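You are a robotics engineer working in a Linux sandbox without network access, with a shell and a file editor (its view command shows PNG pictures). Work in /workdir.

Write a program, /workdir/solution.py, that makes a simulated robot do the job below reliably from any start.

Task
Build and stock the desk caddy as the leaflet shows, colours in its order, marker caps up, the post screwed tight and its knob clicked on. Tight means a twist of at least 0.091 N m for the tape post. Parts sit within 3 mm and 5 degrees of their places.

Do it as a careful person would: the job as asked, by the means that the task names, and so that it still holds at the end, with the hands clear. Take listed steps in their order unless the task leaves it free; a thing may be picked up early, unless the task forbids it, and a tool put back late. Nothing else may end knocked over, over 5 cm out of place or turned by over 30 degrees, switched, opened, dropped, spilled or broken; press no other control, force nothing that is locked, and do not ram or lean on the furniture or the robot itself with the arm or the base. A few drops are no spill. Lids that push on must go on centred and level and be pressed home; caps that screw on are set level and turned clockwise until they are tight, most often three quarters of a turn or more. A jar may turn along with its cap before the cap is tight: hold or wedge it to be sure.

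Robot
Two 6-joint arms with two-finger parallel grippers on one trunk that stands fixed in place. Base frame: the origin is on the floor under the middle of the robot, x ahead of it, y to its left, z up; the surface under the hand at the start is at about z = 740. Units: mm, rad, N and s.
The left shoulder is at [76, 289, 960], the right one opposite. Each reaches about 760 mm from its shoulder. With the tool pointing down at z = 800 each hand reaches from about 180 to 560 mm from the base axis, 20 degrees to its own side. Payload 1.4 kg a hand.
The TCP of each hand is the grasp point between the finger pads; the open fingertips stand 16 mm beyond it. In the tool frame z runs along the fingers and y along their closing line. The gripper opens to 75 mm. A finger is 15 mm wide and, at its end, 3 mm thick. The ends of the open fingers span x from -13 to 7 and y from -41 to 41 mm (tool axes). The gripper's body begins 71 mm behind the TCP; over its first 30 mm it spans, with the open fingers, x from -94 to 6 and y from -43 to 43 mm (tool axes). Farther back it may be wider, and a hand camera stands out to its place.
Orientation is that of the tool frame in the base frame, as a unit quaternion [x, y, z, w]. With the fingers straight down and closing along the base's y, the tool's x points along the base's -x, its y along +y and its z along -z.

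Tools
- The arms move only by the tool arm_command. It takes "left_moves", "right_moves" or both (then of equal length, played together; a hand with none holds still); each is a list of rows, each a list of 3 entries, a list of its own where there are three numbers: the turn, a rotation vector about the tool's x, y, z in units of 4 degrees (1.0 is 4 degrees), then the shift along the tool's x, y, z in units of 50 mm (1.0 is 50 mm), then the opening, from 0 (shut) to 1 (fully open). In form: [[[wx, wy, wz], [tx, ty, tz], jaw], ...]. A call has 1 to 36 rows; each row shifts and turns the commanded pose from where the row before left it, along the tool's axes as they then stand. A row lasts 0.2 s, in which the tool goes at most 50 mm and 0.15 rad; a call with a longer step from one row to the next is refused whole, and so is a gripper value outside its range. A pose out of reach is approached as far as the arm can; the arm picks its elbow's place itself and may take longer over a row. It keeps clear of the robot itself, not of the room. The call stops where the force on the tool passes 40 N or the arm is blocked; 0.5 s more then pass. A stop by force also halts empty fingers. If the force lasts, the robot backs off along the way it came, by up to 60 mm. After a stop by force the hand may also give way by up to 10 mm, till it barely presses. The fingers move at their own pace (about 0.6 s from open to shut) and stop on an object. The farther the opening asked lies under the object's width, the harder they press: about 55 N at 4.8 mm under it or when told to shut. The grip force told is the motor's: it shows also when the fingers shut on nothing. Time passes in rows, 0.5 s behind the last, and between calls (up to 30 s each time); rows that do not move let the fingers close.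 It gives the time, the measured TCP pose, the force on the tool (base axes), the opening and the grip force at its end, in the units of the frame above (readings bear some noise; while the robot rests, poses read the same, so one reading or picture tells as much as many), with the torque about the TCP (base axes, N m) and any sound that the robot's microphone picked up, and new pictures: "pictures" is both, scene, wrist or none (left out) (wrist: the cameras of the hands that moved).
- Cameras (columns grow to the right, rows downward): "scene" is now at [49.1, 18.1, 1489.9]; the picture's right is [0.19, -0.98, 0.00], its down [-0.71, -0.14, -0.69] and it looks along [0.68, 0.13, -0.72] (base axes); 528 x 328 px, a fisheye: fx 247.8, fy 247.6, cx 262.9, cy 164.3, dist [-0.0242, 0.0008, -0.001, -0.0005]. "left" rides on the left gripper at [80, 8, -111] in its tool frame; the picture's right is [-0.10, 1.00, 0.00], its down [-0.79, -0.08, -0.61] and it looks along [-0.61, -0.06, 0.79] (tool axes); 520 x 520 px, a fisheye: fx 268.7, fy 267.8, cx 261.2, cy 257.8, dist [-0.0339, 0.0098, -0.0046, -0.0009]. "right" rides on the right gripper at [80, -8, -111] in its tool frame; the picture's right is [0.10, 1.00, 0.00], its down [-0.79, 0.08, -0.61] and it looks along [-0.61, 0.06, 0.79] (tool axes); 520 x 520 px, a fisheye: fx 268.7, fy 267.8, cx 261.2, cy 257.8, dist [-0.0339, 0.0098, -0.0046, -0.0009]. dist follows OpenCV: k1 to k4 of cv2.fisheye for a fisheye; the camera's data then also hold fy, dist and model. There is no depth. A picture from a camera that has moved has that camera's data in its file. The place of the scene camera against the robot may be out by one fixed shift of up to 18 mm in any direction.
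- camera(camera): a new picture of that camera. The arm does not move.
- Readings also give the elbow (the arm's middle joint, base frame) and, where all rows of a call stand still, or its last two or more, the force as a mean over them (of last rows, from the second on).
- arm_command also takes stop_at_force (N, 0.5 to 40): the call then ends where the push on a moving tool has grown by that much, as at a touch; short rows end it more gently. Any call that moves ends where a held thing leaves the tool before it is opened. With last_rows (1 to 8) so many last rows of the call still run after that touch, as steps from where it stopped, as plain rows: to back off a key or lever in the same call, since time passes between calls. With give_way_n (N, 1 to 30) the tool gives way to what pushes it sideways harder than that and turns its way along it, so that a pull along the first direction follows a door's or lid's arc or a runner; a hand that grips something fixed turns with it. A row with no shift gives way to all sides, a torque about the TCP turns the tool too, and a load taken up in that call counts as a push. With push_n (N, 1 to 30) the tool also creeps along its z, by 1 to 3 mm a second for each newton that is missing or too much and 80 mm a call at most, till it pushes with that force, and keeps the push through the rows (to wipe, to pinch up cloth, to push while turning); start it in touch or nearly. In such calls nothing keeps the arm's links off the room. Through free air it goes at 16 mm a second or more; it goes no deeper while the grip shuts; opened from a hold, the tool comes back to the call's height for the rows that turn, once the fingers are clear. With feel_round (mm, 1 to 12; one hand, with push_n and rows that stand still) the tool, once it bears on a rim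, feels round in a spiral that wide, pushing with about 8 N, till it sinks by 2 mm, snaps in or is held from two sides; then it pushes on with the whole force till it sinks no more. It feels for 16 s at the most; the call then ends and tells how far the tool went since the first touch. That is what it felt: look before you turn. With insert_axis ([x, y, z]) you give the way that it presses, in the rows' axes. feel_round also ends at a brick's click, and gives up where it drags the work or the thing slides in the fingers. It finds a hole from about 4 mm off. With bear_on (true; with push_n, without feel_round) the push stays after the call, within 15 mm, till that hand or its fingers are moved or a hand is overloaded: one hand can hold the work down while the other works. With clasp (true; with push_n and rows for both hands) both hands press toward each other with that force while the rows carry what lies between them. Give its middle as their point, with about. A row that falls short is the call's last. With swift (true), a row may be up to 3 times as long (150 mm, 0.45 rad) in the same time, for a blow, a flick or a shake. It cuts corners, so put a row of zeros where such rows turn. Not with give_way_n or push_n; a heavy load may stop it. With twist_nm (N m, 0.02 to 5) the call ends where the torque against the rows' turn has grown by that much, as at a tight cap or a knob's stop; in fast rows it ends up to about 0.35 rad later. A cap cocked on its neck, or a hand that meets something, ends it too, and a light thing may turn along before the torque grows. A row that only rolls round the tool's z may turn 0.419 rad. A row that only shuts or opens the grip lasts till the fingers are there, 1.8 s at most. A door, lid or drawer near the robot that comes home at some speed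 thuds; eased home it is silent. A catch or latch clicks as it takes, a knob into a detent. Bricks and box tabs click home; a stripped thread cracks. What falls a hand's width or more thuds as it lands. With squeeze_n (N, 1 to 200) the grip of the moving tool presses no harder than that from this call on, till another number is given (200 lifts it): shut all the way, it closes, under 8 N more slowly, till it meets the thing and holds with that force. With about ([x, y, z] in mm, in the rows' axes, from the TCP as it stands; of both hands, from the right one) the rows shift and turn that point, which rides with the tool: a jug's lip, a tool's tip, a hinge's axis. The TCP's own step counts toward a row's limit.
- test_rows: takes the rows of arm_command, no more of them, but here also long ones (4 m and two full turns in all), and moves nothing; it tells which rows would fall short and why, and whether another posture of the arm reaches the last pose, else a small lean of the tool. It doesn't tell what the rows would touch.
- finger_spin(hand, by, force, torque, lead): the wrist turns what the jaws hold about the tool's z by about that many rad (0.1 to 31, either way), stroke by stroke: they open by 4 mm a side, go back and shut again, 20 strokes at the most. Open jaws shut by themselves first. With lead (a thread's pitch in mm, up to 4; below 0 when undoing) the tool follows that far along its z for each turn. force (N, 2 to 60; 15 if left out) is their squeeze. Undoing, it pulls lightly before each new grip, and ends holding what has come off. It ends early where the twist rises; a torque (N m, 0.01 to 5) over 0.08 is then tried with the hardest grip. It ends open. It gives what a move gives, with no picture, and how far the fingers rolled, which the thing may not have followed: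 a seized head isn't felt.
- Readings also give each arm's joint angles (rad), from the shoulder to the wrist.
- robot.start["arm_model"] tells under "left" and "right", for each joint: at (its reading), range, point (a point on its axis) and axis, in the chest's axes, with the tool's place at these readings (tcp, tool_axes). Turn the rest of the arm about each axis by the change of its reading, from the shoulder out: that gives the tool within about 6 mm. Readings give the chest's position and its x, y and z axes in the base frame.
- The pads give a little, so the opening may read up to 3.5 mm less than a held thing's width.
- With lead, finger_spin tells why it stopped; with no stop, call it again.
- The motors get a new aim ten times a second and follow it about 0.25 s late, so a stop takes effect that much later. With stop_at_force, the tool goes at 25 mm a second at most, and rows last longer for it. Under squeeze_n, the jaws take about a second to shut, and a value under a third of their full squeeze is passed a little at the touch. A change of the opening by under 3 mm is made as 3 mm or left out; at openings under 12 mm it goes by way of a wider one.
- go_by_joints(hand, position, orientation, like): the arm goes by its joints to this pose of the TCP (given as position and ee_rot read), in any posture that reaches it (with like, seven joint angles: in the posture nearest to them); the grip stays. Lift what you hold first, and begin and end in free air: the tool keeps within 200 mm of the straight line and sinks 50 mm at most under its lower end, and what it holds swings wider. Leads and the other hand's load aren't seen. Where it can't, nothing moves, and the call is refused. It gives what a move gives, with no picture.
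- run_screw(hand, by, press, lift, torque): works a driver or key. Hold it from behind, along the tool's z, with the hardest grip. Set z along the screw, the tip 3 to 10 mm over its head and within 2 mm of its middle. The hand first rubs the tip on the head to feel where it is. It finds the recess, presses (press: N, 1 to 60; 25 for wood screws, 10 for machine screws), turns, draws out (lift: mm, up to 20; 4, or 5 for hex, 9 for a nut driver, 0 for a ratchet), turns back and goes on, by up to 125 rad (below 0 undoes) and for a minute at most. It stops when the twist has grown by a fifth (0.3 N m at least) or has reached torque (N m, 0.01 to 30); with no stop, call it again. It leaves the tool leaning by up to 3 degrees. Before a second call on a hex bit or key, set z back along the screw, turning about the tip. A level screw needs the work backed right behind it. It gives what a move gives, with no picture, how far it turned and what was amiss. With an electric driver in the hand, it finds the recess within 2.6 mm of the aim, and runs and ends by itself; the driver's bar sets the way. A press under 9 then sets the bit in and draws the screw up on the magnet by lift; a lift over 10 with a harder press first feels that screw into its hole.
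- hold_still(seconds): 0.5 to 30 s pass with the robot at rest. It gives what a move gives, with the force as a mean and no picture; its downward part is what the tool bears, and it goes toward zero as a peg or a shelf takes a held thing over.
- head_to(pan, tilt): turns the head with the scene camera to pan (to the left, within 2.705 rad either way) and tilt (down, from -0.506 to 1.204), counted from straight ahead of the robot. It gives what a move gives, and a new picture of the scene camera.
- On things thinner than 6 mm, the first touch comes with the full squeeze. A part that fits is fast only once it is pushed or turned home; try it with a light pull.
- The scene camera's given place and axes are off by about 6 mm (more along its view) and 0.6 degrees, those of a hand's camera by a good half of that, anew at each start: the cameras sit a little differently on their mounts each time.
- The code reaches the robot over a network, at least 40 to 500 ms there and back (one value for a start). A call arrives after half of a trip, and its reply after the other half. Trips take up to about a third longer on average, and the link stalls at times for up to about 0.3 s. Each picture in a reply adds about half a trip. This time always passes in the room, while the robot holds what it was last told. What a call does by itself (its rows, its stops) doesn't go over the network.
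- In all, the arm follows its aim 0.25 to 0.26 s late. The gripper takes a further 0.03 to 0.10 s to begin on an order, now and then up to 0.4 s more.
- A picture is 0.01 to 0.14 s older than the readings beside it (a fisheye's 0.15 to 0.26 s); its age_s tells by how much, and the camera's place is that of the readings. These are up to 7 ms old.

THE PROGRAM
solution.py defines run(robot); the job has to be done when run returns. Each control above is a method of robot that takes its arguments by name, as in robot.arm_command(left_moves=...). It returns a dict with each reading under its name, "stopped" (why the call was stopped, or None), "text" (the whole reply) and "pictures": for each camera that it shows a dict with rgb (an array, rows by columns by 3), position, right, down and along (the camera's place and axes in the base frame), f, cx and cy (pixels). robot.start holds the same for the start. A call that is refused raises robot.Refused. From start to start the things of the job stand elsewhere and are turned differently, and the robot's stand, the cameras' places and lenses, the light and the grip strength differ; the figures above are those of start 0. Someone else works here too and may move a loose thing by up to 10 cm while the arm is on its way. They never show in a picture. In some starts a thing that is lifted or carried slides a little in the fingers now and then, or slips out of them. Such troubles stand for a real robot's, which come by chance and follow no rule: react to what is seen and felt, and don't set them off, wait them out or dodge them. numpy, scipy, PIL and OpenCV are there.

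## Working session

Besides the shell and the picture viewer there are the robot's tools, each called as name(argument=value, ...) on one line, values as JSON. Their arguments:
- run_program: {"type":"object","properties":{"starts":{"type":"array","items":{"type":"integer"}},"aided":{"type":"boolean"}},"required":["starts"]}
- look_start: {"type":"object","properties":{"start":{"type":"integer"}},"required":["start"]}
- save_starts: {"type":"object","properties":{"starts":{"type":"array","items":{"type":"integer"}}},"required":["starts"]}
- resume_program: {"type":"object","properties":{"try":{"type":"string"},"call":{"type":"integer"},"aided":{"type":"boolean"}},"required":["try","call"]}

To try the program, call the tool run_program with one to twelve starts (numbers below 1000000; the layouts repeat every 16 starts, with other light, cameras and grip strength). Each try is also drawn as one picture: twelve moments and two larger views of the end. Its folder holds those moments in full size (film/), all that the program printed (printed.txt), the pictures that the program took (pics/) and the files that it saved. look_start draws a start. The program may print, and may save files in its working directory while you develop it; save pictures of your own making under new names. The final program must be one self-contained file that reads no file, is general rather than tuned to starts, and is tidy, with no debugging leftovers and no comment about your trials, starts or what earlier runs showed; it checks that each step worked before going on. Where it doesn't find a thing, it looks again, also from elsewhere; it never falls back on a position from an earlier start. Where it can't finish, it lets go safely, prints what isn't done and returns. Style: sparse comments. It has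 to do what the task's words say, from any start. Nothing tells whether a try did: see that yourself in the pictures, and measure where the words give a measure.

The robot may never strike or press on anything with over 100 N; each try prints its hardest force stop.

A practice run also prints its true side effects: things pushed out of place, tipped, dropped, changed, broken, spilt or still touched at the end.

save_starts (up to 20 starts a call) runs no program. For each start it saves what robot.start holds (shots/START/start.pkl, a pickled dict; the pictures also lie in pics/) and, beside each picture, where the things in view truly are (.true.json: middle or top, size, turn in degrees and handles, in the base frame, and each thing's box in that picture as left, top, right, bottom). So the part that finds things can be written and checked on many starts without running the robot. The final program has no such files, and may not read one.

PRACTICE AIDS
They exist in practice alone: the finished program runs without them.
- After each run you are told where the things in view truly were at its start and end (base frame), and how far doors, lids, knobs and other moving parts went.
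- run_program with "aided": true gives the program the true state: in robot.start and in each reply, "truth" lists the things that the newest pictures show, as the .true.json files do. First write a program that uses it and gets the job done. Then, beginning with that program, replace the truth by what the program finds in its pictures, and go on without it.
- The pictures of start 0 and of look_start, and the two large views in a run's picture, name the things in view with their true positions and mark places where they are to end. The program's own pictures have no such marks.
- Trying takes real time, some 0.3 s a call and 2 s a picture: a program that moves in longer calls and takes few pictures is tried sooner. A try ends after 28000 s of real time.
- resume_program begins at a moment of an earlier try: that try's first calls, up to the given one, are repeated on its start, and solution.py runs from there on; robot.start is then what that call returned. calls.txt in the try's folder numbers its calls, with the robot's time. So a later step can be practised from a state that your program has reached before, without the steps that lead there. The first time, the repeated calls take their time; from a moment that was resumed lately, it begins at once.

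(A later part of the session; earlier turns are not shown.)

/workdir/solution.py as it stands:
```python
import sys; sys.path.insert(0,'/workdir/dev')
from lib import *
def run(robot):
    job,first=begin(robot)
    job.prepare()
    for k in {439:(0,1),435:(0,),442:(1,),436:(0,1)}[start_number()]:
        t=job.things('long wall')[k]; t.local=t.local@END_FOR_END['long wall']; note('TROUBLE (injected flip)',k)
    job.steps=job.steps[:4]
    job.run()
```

```bash
cd /workdir; for s in 439 435 442; do echo == $s; grep -E "TROUBLE|plan |ends |revise long|STOPPED|find again" runs/058_start$s/log.txt | cut -c1-130; done; echo; sed -n '/checkpoint 0/,$p' runs/058_start436/log.txt | cut -c1-170 | head -120; grep -E "revise|ends" runs/058_start436/log.txt | head -8
```

```text
== 439
[33] revise long rack 45.29 (45.9 40.2 45.1 39.7 23.1) (1.0 5.2 5.5 1.1 37.7)
[33] ends post 41.72 3.25
[33] ends long wall 35.41 -1.81
[33] ends long wall 43.52 -0.85
[33] TROUBLE (injected flip) 0
[33] TROUBLE (injected flip) 1
[34] plan long wall left 1.32 lean 10.00 (4.2 0.0 50.7) (426.3 45.3 743.9) 
[57] plan long wall right 0.60 lean 50.00 (8.4 0.0 48.3) None 
[84] ends long wall 2.72 1.87
[92] ends long wall 1.26 27.97
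[92] TROUBLE the long wall does not sit right
[95] TROUBLE no hand can bring the long wall
[114] find again long wall (0.3) (-0.1 -1.0 -0.1 594.8 1.0 -0.1 -0.0 -34.1 0.0 -0.1 1.0 745.6)
[114] ends long wall 55.80 1.03
[114] plan long wall right -1.39 lean 0.00 (3.0 0.0 50.8) (426.1 44.4 744.2) 
[137] plan long wall right 0.63 lean 50.00 (8.4 0.0 48.3) None 
[162] ends long wall -0.64 0.06
[170] ends long wall 18.39 -0.68
[171] plan long wall right 0.62 lean 0.00 (-6.0 0.0 50.8) None 
[198] ends long wall -2.48 5.68
[198] TROUBLE the long wall does not sit right
[201] plan long wall right 1.61 lean 0.00 (3.0 0.0 50.8) (384.8 50.6 744.7) 
[223] plan long wall right 1.53 lean 30.00 (6.5 0.0 49.9) None 
[247] ends long wall 5.26 0.25
[248] plan cross wall left 1.47 lean 30.00 (-3.5 0.0 61.1) None 
[277] plan cross wall left 1.43 lean 40.00 (-4.5 0.0 60.4) None 
== 435
[33] revise long rack 44.30 (46.3 42.1 16.4 39.1 25.4) (0.4 0.9 69.0 10.8 38.0)
[33] ends post 46.39 3.39
[33] ends long wall -0.22 23.49
[33] ends long wall -0.72 12.99
[33] TROUBLE (injected flip) 0
[34] plan long wall right 0.84 lean 50.00 (20.4 0.0 48.3) None 
[58] ends long wall -0.86 -0.33
[66] ends long wall 11.18 -0.36
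[67] plan long wall left 1.80 lean 0.00 (3.0 0.0 50.8) None 
[91] ends long wall 0.50 13.85
[91] TROUBLE the long wall does not sit right
[94] plan long wall left 1.75 lean 10.00 (4.2 0.0 50.7) None 
[119] ends long wall 5.57 -0.76
[120] plan cross wall left 1.70 lean 20.00 (-2.4 0.0 61.6) None 
[145] plan cross wall left 1.70 lean 20.00 (-2.4 0.0 61.6) None 
== 442
[33] ends post 53.60 -0.05
[33] ends long wall 7.27 0.29
[33] ends long wall 17.41 -0.30
[33] TROUBLE (injected flip) 1
[34] plan long wall left 1.65 lean 20.00 (5.4 0.0 50.4) None 
[58] ends long wall 0.14 1.17
[68] ends long wall -0.81 24.40
[68] TROUBLE the long wall does not sit right
[71] plan long wall left 2.11 lean 20.00 (-8.4 0.0 50.4) (315.9 92.2 744.5) 
[94] plan long wall left 1.75 lean 10.00 (4.2 0.0 50.7) None 
[119] ends long wall 2.67 0.61
[129] ends long wall 19.70 -0.37
[130] plan long wall left 0.75 lean 20.00 (5.4 0.0 50.4) None 
[155] ends long wall 14.02 1.08
[156] plan cross wall left 1.58 lean 30.00 (-3.5 0.0 61.1) None 
[181] plan cross wall left 1.70 lean 20.00 (-2.4 0.0 61.6) None 

[33] === checkpoint 0
[34] plan long wall left -0.37 lean 20.00 (-8.4 0.0 50.4) None HANDOVER
[37]   sight long wall <e0.73 c0.65 s0.68 n291>
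[39]   sight long wall <e0.70 c0.73 s0.61 n231>
[40]    settle (-0.1 0.4 0.8)
[40]   at grasp (0.6 -0.0 -0.7 0.3 0.3 -0.0)
[41]   width 3.90 grip 57.90
[43]   held <e0.80 c0.08 s0.41 n165> width 3.90 (0.3 -0.0 -0.3 0.1 -1.5 0.1)
[49]   sight long wall <e0.67 c0.50 s0.51 n192>
[51]   sight long wall <e0.67 c0.50 s0.52 n165>
[52]    settle (-1.8 -1.0 -3.8)
[53]    settle (-1.4 -0.5 -2.6)
[54]    settle (-0.1 -0.5 -1.1)
[54]   at grasp (1.0 0.1 -0.0 -0.1 0.3 0.0)
[55]   width 4.30 grip 57.20
[58]   taken <e0.91 c0.50 s0.40 n147> width 4.30 (-4.3 0.0 -0.7 -0.1 0.1 0.1)
[63]   sight base <e0.97 c0.79 s0.72 n482>
[63]   approach <e0.89 c0.50 s0.40 n148> (0.1 0.8 13.8 -0.2 0.1 -0.0) grip (-4.4 -0.0 -0.8 -0.1 -0.3 0.0)
[65]   sight base <e0.94 c0.74 s0.71 n476>
[65]   approach <e0.91 c0.50 s0.41 n139> (-0.3 -2.7 -2.8 -0.2 0.1 0.3) grip (-4.3 -0.0 -1.0 -0.1 -0.4 0.1)
[66]   ready (0.0 -2.5 -2.0 -0.5 0.0 -0.0)
[67]   touch 0.53 (3.3 0.6 3.4)
[69]   entry 6.00 (-1.6 0.5 -0.5) (-8.2 -2.2 0.2)
[70]   level (-1.8 1.1 -0.9 0.5 0.3 0.1) force (-1.7 0.1 0.8)
[71]   seen (0.7 0.2 -0.6 0.4 0.1 -0.1) force (-3.4 0.5 1.5)
[75]   sight long wall <e0.68 c0.50 s0.68 n248>
[75]   released (0.3 -0.1 -1.2 -0.7 -0.2 -0.0)
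[75] ends long wall -0.15 2.13
[83] ends long wall 18.26 -0.07
[83] TROUBLE the long wall does not sit right
[86] plan long wall right -0.16 lean 50.00 (-43.4 0.0 48.3) None HANDOVER
[91]   sight long wall <e0.79 c0.50 s0.67 n272>
[93]   sight long wall <e0.75 c0.50 s0.65 n264>
[94]    settle (-0.0 -0.6 -0.1)
[94]   at grasp (0.4 0.2 -0.4 -0.0 0.1 0.1)
[95]   width 3.90 grip 57.20
[97]   held <e0.41 c0.50 s0.46 n169> width 3.50 (-1.2 0.1 -1.5 -0.1 2.5 0.3)
[103]   sight long wall <e0.68 c0.35 s0.47 n202>
[105]   sight long wall <e0.77 c0.47 s0.40 n172>
[106]    settle (-0.5 -0.5 -0.0)
[106]   at grasp (0.6 0.1 -0.1 -0.4 -0.1 0.0)
[107]   width 3.90 grip 56.90
[110]   taken <e0.75 c0.37 s0.55 n149> width 3.90 (-0.9 0.2 5.4 0.5 -10.1 0.1)
[110] TROUBLE no hand can bring the long wall
[117]   second look <e0.87 c0.39 s0.78 n331> (-2.5 -0.1 5.9 -0.2 3.0 -0.1)
[117] TROUBLE no hand can bring the long wall
[124]   second look <e0.91 c0.25 s0.84 n357> (0.2 -0.0 0.3 -0.0 -0.0 0.0)
[124] TROUBLE no hand can bring the long wall
[131]   second look <e0.89 c0.34 s0.84 n350> (0.0 -0.0 -0.1 -0.0 -0.0 -0.0)
[131] TROUBLE no hand can bring the long wall
[138]   second look <e0.93 c0.18 s0.85 n353> (-0.2 -0.0 -0.5 -0.1 0.0 -0.0)
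[138] TROUBLE no hand can bring the long wall
[145]   second look <e0.91 c0.29 s0.84 n351> (-0.1 -0.0 0.4 -0.0 -0.0 -0.0)
[145] TROUBLE no hand can bring the long wall
[152]   second look <e0.89 c0.22 s0.84 n354> (-0.0 -0.0 -0.4 -0.0 -0.1 -0.0)
[152] TROUBLE no hand can bring the long wall
[159]   second look <e0.88 c0.28 s0.79 n335> (0.2 -0.0 -0.1 -0.0 0.1 0.0)
[159] TROUBLE there is no place for the long wall
[166]   second look <e0.90 c0.19 s0.85 n353> (-0.1 -0.0 0.4 -0.0 -0.1 0.0)
[166] TROUBLE no hand can bring the long wall
[173]   second look <e0.91 c0.17 s0.85 n353> (-0.4 -0.0 -0.6 -0.0 -0.0 -0.0)
[173] TROUBLE no hand can bring the long wall
[180]   second look <e0.91 c0.24 s0.83 n348> (-0.0 -0.0 0.7 -0.0 0.0 0.0)
[180] TROUBLE no hand can bring the long wall
[187]   second look <e0.93 c0.17 s0.85 n354> (0.2 -0.0 -0.6 -0.0 -0.1 -0.0)
[187] TROUBLE no hand can bring the long wall
[187] TROUBLE there is no place for the long wall
[187] TROUBLE there is no place for the long wall
[187] TROUBLE there is no place for the long wall
[187] TROUBLE there is no place for the long wall
[187] TROUBLE there is no place for the long wall
[187] TROUBLE there is no place for the long wall
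[187] TROUBLE there is no place for the long wall
[187] TROUBLE there is no place for the long wall
[187] TROUBLE there is no place for the long wall
[187] TROUBLE there is no place for the long wall
[187] TROUBLE there is no place for the long wall
[187] TROUBLE there is no place for the long wall
[187] TROUBLE there is no place for the long wall
[33] revise base 63.02 (63.5 62.3 52.1 46.6 49.5) (1.4 5.3 0.3 47.7 31.3)
[33] revise plate 49.49 (49.4 49.1 21.8 43.1 20.0) (0.4 0.4 32.0 7.2 29.0)
[33] revise long rack 41.99 (40.6 41.3 39.3 25.7 25.8) (4.9 1.3 1.9 17.3 19.5)
[33] revise cross rack 36.33 (35.0 35.3 19.4 20.2 20.2) (0.7 0.4 38.1 38.6 37.8)
[33] revise marker rack 38.43 (39.6 38.6 34.1 19.2 18.7) (0.3 6.6 5.4 45.7 45.9)
[33] ends post 46.06 -2.65
[33] ends long wall 13.12 0.33
[33] ends long wall 21.44 -0.02
```

```bash
cd /workdir; ls; ls dev dev/src dev/old; md5sum solution.py dev/old/solution_055.py; wc -l dev/src/*
```

```text
dev
pics
runs
shots
solution.py
start0
tmp
dev:
__pycache__
_e.py
_t.py
b1.py
ba.py
build.py
d1.py
d2.py
d3.py
d4.py
d5.py
d6.py
d7.py
d8.py
d9.py
dry.py
dry16.sh
dv.py
e1.py
ed.py
en1.py
en2.py
en3.py
ends.py
ends2.py
ent.py
err.py
err50.py
explib.py
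f1.py
f2.py
f3.py
f4.py
f5.py
fing.py
fitshape.py
full.py
harness.sh
k2.py
k3.py
k4.py
k5.py
k6.py
k7.py
k8.py
kfit.py
kin.py
kn.py
kp.py
l1.py
lib.py
m1.py
m2.py
m3.py
m4.py
m5.py
m6.py
off.py
old
old_geom.py
ov.py
plot.py
re2.py
replay.py
run16.sh
s1.py
s2.py
s3.py
s4.py
s5.py
s6.py
sc.py
sc2.py
sc3.py
sc4.py
sheet.py
shp.py
slides.py
src
st.py
st2.py
st3.py
st4.py
sv1.py
sv2.py
sv3.py
t1.py
t2.py
t3.py
t4.py
t5.py
t6.py
tr.sh
util.py
w1.py
z.py
z2.py

dev/old:
j_job_v1.py
solution_039.py
solution_049.py
solution_055.py
src_036
src_037
src_038
src_039
src_041b
src_044
src_047b
src_049
src_055
src_stones

dev/src:
a_geom.py
b_parts.py
c_kin.py
d_picture.py
e_world.py
f_arm.py
g_search.py
h_plan.py
i_rig.py
j_lookout.py
k_handler.py
l_job.py
211636eeb5e16b29d9648d73343a5713  solution.py
b3abc7e83d5cd189ed1a199cd4c5ddfc  dev/old/solution_055.py
   272 dev/src/a_geom.py
   178 dev/src/b_parts.py
    66 dev/src/c_kin.py
   132 dev/src/d_picture.py
   299 dev/src/e_world.py
   149 dev/src/f_arm.py
   243 dev/src/g_search.py
   307 dev/src/h_plan.py
   152 dev/src/i_rig.py
   241 dev/src/j_lookout.py
   334 dev/src/k_handler.py
   230 dev/src/l_job.py
  2603 total
```

```bash
cd /workdir; cat dev/src/k_handler.py
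```

```text
# ---------------------------------------------------------------- taking, carrying and setting down

SQUEEZE = {"long wall": 200, "cross wall": 200, "plate": 30, "post": 200, "knob": 200, "roll": 15, "memo": 15, "marker": 40}
SPARE, LEEWAY, OVER, HOVER = 12.0, {"memo": 2, "marker": 2, "post": 4}, 4.0, 14.0
WAYS, ROCKING = {"x": np.array([1, 0.35, 0]), "y": np.array([0.35, 1, 0]), "xy": np.array([1, 1, 0])}, {"plate": 4 * DEG}
GRIP_PLAY = np.array([1, 0.15, 1, 0.25 * DEG, 1.5 * DEG, 0.25 * DEG])
SLIDING = GRIP_PLAY * (1, 0, 1, 0, 1, 0)
Plan = namedtuple("Plan", "score grasp arm thing stopover takes", defaults=[None, None])


def circling(radii):
    return np.resize(spokes(8), (len(radii), 3)) * radii[:, None]


class Handler(Lookout):
    def lift_of(self, thing):
        """How far a thing has to be lifted to be free."""
        P = Obstacles(self.arms[0], [thing], other_arm=False).points
        around = cKDTree(apply(thing.pose(), thing.shape.skin)[:, :2]).query(P[:, :2], distance_upper_bound=3)[0] < 3
        return 28 + np.clip(P[around, 2].max(initial=0) - thing.lowest(), 0, 80)

    def source(self, arm, thing):
        return Station(arm, thing, thing.pose(), self.lift_of(thing))

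    def target(self, arm, thing, site, wary=True):
        return Station(arm, thing, site.pose(), site.top + OVER + HOVER, SPARE, wary)

    def on_free_spots(self, thing, poses):
        """Some poses of a thing, moved to handy spots on the table where they have room, the best first."""
        others = Obstacles(self.arms[0], thing.family(), other_arm=False).points
        others = cKDTree(others[others[:, 2] < TABLE + 100, :2])
        spots = np.clip(grid(np.arange(270, 520, 15), np.arange(-440, 441, 20)), *self.table)
        room = others.query(spots)[0] - thing.shape.radius
        inside = np.minimum(spots - self.table[0], self.table[1] - spots).min(1)
        merit = np.minimum(room, 70) + np.minimum(inside, 30) - 0.2 * np.abs(np.min([norm(spots - shoulder(side)[:2]) for side in (1, -1)], 0) - 320)
        merit[room < 20 - 0.4 * thing.shape.radius] = -np.inf
        for _ in range(8):
            if merit.max() > -np.inf:
                spot = spots[np.argmax(merit)]
                merit[norm(spots - spot) < 90] = -np.inf
                for pose in poses:
                    pose = shifted(pose, np.append(spot - apply(pose, thing.shape.centre)[:2], 0))
                    if others.query(apply(pose, thing.shape.skin)[:, :2])[0].min() > 20:
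                        yield pose

    def stopovers(self, thing):
        """Free places where a thing can stand to be taken anew."""
        if thing.kind in RACKS:
            others = cKDTree(np.concatenate([apply(t.pose(), t.shape.skin) for t in self.world.things if t.kind in RACKS and t is not thing]))
            return [site for site in self.berths[thing.kind] if others.query(apply(site.pose(), thing.shape.skin))[0].min() > 10]
        poses = [turn @ rest for rest, turns in USUAL_RESTS[thing.kind] for turn in SPINS[:max(round(turns[-1] / (15 * DEG)), 1):3]]
        return [Site(None, pose) for pose in self.on_free_spots(thing, poses)]

    def plans(self, things, site):
        """Ways to get one of some like things to a site, the plainest first: in one go, by a stopover, from hand to hand."""
        kind, loaded = things[0].kind, [arm for arm in self.arms if arm.held in things]
        targets = {arm: self.target(arm, things[0], site) for arm in self.arms}
        sources = [self.source(arm, thing) for arm, thing in product(self.arms, () if loaded else things)]
        direct = [Plan(*best_grasp([source, targets[source.arm]], GRASPS[kind]), source.arm, source.thing) for source in sources]
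        yield [plan for plan in direct if plan.score > 0.6]
        ends = {arm: target.priced(GRASPS[kind]) for arm, target in targets.items()}
        least = 0.6 + max((plan.score for plan in direct), default=-np.inf)
        for grasps in (GRASPS[kind], GRASPS[kind] + AWKWARD[kind]):
            starts = [(arm, arm.held, [self.hold_of(arm)]) for arm in loaded] + [(s.arm, s.thing, s.priced(grasps)) for s in sources]
            yield [plan for start in starts for plan in self.detours(*start, site, ends, least)]
            yield direct
        yield self.handovers(starts, ends)
        ways_on = [s for s in self.stopovers(things[0])[:12] if self.onward(things[0], s, ends) > -np.inf]
        yield self.handovers(starts, {arm: sum((self.target(arm, things[0], s).priced(GRASPS[kind]) for s in ways_on), []) for arm in self.arms})

    def handovers(self, starts, takes):
        meetings = [(arm, thing, best_meeting(arm, thing, grasps, self.other(arm), takes[self.other(arm)])) for arm, thing, grasps in starts]
        return [Plan(meeting.score, meeting.given, arm, thing, None, takes[self.other(arm)]) for arm, thing, meeting in meetings if meeting]

    @staticmethod
    def onward(thing, stopover, ends, beat=-np.inf):
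        """How well a thing can be taken from a stopover with one of the grasps that suit its site."""
        return max(best_grasp([Station(arm, thing, stopover.pose(), 28 + stopover.top)], grasps, beat)[0] for arm, grasps in ends.items())

    def plan(self, things, site):
        for plans in self.plans(things, site):
            if any(plan.grasp for plan in plans):
                return max(plans, key=lambda plan: plan.score)
        things[0].known = any(arm.held is things[0] for arm in self.arms)
        self.forget_mishaps()
        raise Trouble(f"no hand can bring the {things[0]}")

    def detours(self, arm, thing, grasps, site, ends, least):
        """Ever better plans that lead to a stopover from where the thing can go on with some least score."""
        best, hope = -np.inf, max((1 - grasp.cost for takes in ends.values() for grasp in takes), default=-np.inf)
        stopovers = self.stopovers(thing) if grasps and hope > least else []
        ways = [norm(s.pose()[:2, 3] - [thing.pose()[:2, 3], site.pose()[:2, 3]]).sum() / 600 for s in stopovers]
        for way, stopover in sorted(zip(ways, stopovers), key=lambda pair: pair[0]):
            score, grasp = best_grasp([self.target(arm, thing, stopover)], grasps, max(least - 1.2, best + way - hope))
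            onward = self.onward(thing, stopover, ends, max(least, best + way - score)) if grasp else -np.inf
            if onward > least and score + onward - way > best:
                best = score + onward - way
                yield Plan(best, grasp, arm, thing, stopover)

    def hold_of(self, arm):
        return arm.grasp._replace(tool=inverse(arm.held.local), slack=3.5, cost=0.0)

    def fetch(self, things, site, afresh):
        """Gets one of some like things into a hand so that it can go to a site; gives the hand, and the site turned to suit it."""
        for attempt in range(6):
            for arm in self.arms:
                reach = arm.held in things and (attempt or not afresh) and self.target(arm, arm.held, site, not attempt).reach(self.hold_of(arm))
                if reach:
                    return arm, site.turned(reach.symmetry)
            _, grasp, arm, thing, stopover, takes = plan = self.plan(things, site)
            note("plan", thing, arm.name, plan.score, "lean", np.degrees(np.arccos(-grasp.tool[2, 2])), grasp.tool[:3, 3], stopover and stopover.pose()[:3, 3], "HANDOVER" * bool(takes))  #D
            if not arm.held:
                self.pick(arm, thing, grasp)
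            if takes:
                self.hand_over(arm, takes)
            reach = stopover and self.target(arm, thing, stopover, False).reach(self.hold_of(arm))
            if reach:
                self.lower(arm, stopover.turned(reach.symmetry))
                self.release(arm, stopover.turned(reach.symmetry))
        raise Trouble(f"the {things[0]} can't be had the right way")

    def hand_over(self, giver, grasps):
        """Passes a thing to the other hand, which takes it with one of some grasps."""
        thing, taker = giver.held, self.other(giver)
        meeting = best_meeting(giver, thing, [self.hold_of(giver)], taker, grasps)
        if not meeting:
            raise Trouble(f"the {thing} can't be passed on")
        self.travel(giver, meeting.pose @ inverse(thing.local))
        self.loosen_grip(giver, 2)
        self.watch_load(giver, self.look(giver))
        thing.local, taker.jaw = thing.local @ meeting.symmetry, meeting.taken.opening
        tool = thing.pose() @ meeting.taken.tool
        self.travel(taker, tool @ frame(-BACK_OFF * Z), alone=False)
        self.grab(taker, thing, meeting.taken, -tool[:3, 2], 0.2)
        giver.held = None
        self.set_jaw(giver, giver.grasp.opening)
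        self.line(giver, giver.pose() @ frame(-BACK_OFF * Z), 8)
        self.loosen_grip(taker, 3)
        self.watch_load(taker, self.look(taker))
        note("  taken", thing.match, "width", taker.width, twist(thing.local @ meeting.taken.tool) / loose(1, 1, 1, 1))  #D

    def sight(self, arm, thing, spread):
        """Checks in a new picture where a thing is."""
        root = thing.root()
        root.loosen(spread)
        picture = self.look(arm)
        for body, wider in ((root, loose(10, 1, 0, 8)), (thing, loose(2, 2, 4, 2)))[:1 + (thing.kind in GRASPS)]:
            if not seen(thing):
                self.world.seek(picture, body, wider)
        note("  sight", thing, thing.match)  #D
        if not seen(thing):
            lost = thing if seen(root) else root
            lost.known = root.parent is not None
            raise Trouble(f"the {lost} is not where it was")
        return picture

    def watch_load(self, arm, picture):
        """Finds a held thing anew if it has slid in the fingers."""
        thing, before = arm.held, arm.held.local
        for scale in (3, 10):
            if thing.match and not thing.match.fits:
                self.world.seek(picture, thing, scale * SLIDING + 2 * GRIP_PLAY, PAD, 0.85)
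                note("  seek load", scale, thing.match, twist(thing.local @ inverse(before)) / loose(1, 1, 1, 1))  #D
        slide = twist(thing.local @ inverse(before))
        if norm(slide[:3]) > 5 or norm(slide[3:]) > 6 * DEG:
            raise Trouble(f"the {thing} has slid in the fingers")

    def second_look(self, arm):
        """Shows a held thing to the other hand: a turn between the pads is seen far better from the side."""
        thing, before = arm.held, arm.held.local
        self.travel(arm, tool_pose(arm.side, *SHOWING))
        for viewer, tool in self.views(thing.centre(), 1, arm.pose()[:3, 1]):
            viewer.jaw = FULL_OPENING
            self.travel(viewer, tool, alone=False)
            thing.loosen(4 * SLIDING, PAD)
            picture = self.look(viewer)
            if not seen(thing):
                self.world.seek(picture, thing, 12 * SLIDING, PAD)
            note("  second look", thing.match, twist(thing.local @ inverse(before)) / loose(1, 1, 1, 1))  #D

    def pick(self, arm, thing, grasp):
        lift, reach = self.lift_of(thing), self.source(arm, thing).reach(grasp)
        thing.local, arm.jaw = thing.local @ reach.symmetry, grasp.opening
        self.travel(arm, shifted(reach.tool, lift * Z))
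        self.grab(arm, thing, grasp, Z, 1)
        self.line(arm, shifted(arm.pose(), lift * Z), 8)
        self.loosen_grip(arm, 4 if grasp.skew.any() else 1.5)
        self.watch_load(arm, self.look(arm))
        note("  held", thing.match, "width", arm.width, twist(thing.local @ grasp.tool) / loose(1, 1, 1, 1))  #D

    def grab(self, arm, thing, grasp, away, doubt):
        """Closes in on a thing by sight, against a direction, and grips it."""
        self.sight(arm, thing, doubt * loose(4, 0.5, 0, 3))
        self.line(arm, shifted(thing.pose() @ before_shutting(grasp), 12 * away), 8)
        self.sight(arm, thing, loose(0.7, 0.3, 0, 0.3))
        self.settle(arm, thing.pose() @ before_shutting(grasp))
        note("  at grasp", twist(inverse(thing.pose() @ grasp.tool) @ arm.pose()) / loose(1, 1, 1, 1))  #D
        self.shut_on(arm, thing, grasp)
        local = inverse(arm.pose()) @ thing.pose() @ before_shutting(grasp) @ inverse(grasp.tool)
        pad = apply(local, apply(grasp.tool, PAD))
        local = shifted(turned(local, np.cross(local[:3, :3] @ grasp.tool[:3, 1], Y), pad), -pad[1] * Y)
        thing.root().loosen(loose(2, 0, 0, 1.5))
        thing.put(arm, local, np.zeros(6))
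        arm.held, arm.grasp = thing, grasp

    def shut_on(self, arm, thing, grasp):
        self.set_jaw(arm, 0, SQUEEZE[thing.kind])
        note("  width", arm.width, "grip", arm.grip)  #D
        if not -4.2 < arm.width - grasp.width < 2.5:
            self.set_jaw(arm, grasp.opening)
            thing.known = thing.root().parent is not None
            raise Trouble(f"the {thing} is not in the grip")

    def loosen_grip(self, arm, scale):
        """Allows for a held thing having slid and turned between the pads."""
        arm.held.loosen(scale * GRIP_PLAY, PAD)

    def guide(self, arm, site, offsets):
        """Moves the held thing through poses that are given as offsets from its site."""
        if not self.trace(arm, site.off_by(np.array(offsets)) @ inverse(arm.held.local), free=False):
            raise Trouble(f"the {arm.held} has met something")

    def approach(self, arm, site, offset):
        """Brings the held thing to a pose over its site, by sight."""
        thing = arm.held
        self.travel(arm, site.off_by(shifted(offset, HOVER * Z)) @ inverse(thing.local))
        for scale in (1, 0.15):
            self.loosen_grip(arm, 2 * scale)
            self.watch_load(arm, self.sight(arm, site.parent, scale * loose(4, 1, 0.1, 3)) if site.parent else self.look(arm))
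            note("  approach", thing.match, twist(inverse(offset) @ site.offset(arm.held)) / loose(1, 1, 1, 1), "grip", twist(thing.local @ arm.grasp.tool) / loose(1, 1, 1, 1))  #D
            self.line(arm, site.off_by(offset) @ inverse(thing.local), 6)
        note("  ready", twist(inverse(offset) @ site.offset(arm.held)) / loose(1, 1, 1, 1))  #D

    def report(self, arm, site, tag):  #D
        note("  " + tag, twist(site.offset(arm.held)) / loose(1, 1, 1, 1), "force", arm.force)  #D

    def descend(self, arm, site, height):
        """Takes the held thing straight down to a height over its site, in stages, and wiggles it where it sticks."""
        now = site.offset(arm.held)[2, 3]
        for stage in np.array_split(np.append(np.arange(now - 4, height, -4), height), int(abs(now - height) / 22) + 1):
            wiggles = [circling(radius * np.sin(np.linspace(0.3, np.pi, 17))) + stage[-1] * Z for radius in (1.2, 2)]
            for offsets in [np.outer(stage, Z), *wiggles]:
                self.guide(arm, site, [frame(offset) for offset in offsets])
                note("  stage", stage[-1], site.offset(arm.held)[:3, 3], arm.force)  #D
                if site.offset(arm.held)[2, 3] < max(stage[-1], 0) + 5:
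                    break
            else:
                raise Trouble(f"the {arm.held} is held up")

    def enter(self, arm, site, entry, way, stance=np.eye(4), point=np.zeros(3)):
        """Lowers a point of the held thing past a height, circling so that it finds its way; each try sets in at another spot."""
        def height():
            return (apply(site.offset(arm.held), point) - apply(stance, point))[2]
        swing, top = np.sin(np.linspace(0.3, np.pi, 17)), min(height(), entry + 2)
        for k in range(14):
            if height() < entry - min(4, entry / 2):
                return
            offsets = WAYS[way] * (0.9 * np.sqrt(k) * spin(2, 2.4 * k) @ X + circling(min(1.3 + 0.2 * k, 2.6) * swing))
            tilts = -WAYS[way][[1, 0, 2]] * circling(ROCKING.get(arm.held.kind, 0) * (k > 0) * swing)
            poses = shifted(np.array([turned(stance, tilt, point) for tilt in tilts]), offsets + np.outer(np.linspace(top, entry - 8, 17), Z))
            self.guide(arm, site, np.r_[poses[[0, 0] * (k > 0)], poses])
            note("  entry", entry, apply(site.offset(arm.held), point) - apply(stance, point), arm.force)  #D
            top = max(height(), entry) + 2.5
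        raise Trouble(f"the {arm.held} does not go in")

    def lower(self, arm, site, press=3.5):
        """Takes the held thing to a site and lowers it in."""
        self.approach(arm, site, frame((site.top + OVER) * Z))
        for entry, way in site.entries:
            if site.offset(arm.held)[2, 3] > entry + 7:
                self.descend(arm, site, entry + 2)
            self.enter(arm, site, entry, way)
        self.descend(arm, site, -press)
        self.report(arm, site, "down")  #D

    def check_seat(self, arm, site):
        if site.parent:
            site.parent.loosen(loose(3, 0, 0, 1.5))
        self.loosen_grip(arm, 1.5)
        self.watch_load(arm, self.look(arm))
        self.report(arm, site, "seen")  #D
        if not site.holds(arm.held, 7, 5) or arm.held.match and not arm.held.match.fits and self.attempt < 4:
            raise Trouble(f"the {arm.held} does not sit right")

    def release(self, arm, site):
        """Lets a thing go at its site; gives a picture of it there."""
        thing = arm.held
        self.relax(arm)
        arm.held = None
        thing.put(site.parent, site.local, loose(1, 1.5, 1, 1) if site.parent else loose(1, 0.15, 0.1, 1))
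        thing.root().loosen(loose(2, 0, 0, 1))
        self.set_jaw(arm, min(FULL_OPENING, arm.grasp.width + SPARE))
        self.line(arm, shifted(arm.pose(), 40 * Z), 8)
        try:
            picture = self.sight(arm, thing, loose(0.5, 0, 0, 0.3))
        except Trouble:
            thing.known = False
            raise
        note("  released", twist(inverse(site.pose()) @ thing.pose()) / loose(1, 1, 1, 1))  #D
        return picture

    def recover(self):
        """Takes the hands out of touch with whatever they were working on."""
        for arm in self.arms:
            if arm.pose()[2, 3] < TABLE + 210 and not self.is_aside(arm):
                self.relax(arm)
                if not arm.held and not arm.jaw:
                    self.set_jaw(arm, min(FULL_OPENING, arm.width + 15))
                low = arm.held.lowest() if arm.held else arm.pose()[2, 3] - 16
                tools = np.array([shifted(arm.pose(), h * Z) for h in np.arange(0, max(TABLE + 100 - low, 20), 6)])
                self.trace(arm, tools[:1 + np.cumprod(ease(arm, tools[1:])[0] > -0.15).sum()], free=False)

    def let_go(self, arm, neatly):
        """Sets a held thing down wherever there is room."""
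        for site in self.stopovers(arm.held) if neatly else ():
            reach = self.target(arm, arm.held, site).reach(self.hold_of(arm))
            if reach:
                self.lower(arm, site.turned(reach.symmetry))
                return self.release(arm, site.turned(reach.symmetry))
        self.lay_down(arm)

    def lay_down(self, arm):
        """Lowers a held thing, turned as it is, to the table at a free spot."""
        thing = arm.held
        for pose in self.on_free_spots(thing, SPINS[::3] @ shifted(thing.pose(), (TABLE + 2 - thing.lowest()) * Z)):
            tool = pose @ inverse(thing.local)
            eases, qs = ease(arm, np.array([tool, shifted(tool, 40 * Z)]))
            if eases.min() > 0 and Obstacles(arm, other_arm=False).gaps(qs, hand_solids(FULL_OPENING)).min() > 0:
                self.travel(arm, shifted(tool, 40 * Z))
                self.line(arm, tool, 6, free=False)
                arm.held, thing.parent, thing.local, thing.known = None, None, pose, False
                self.set_jaw(arm, FULL_OPENING)
                return self.line(arm, shifted(tool, 40 * Z), 8)
        raise Trouble(f"there is no place for the {thing}")
```

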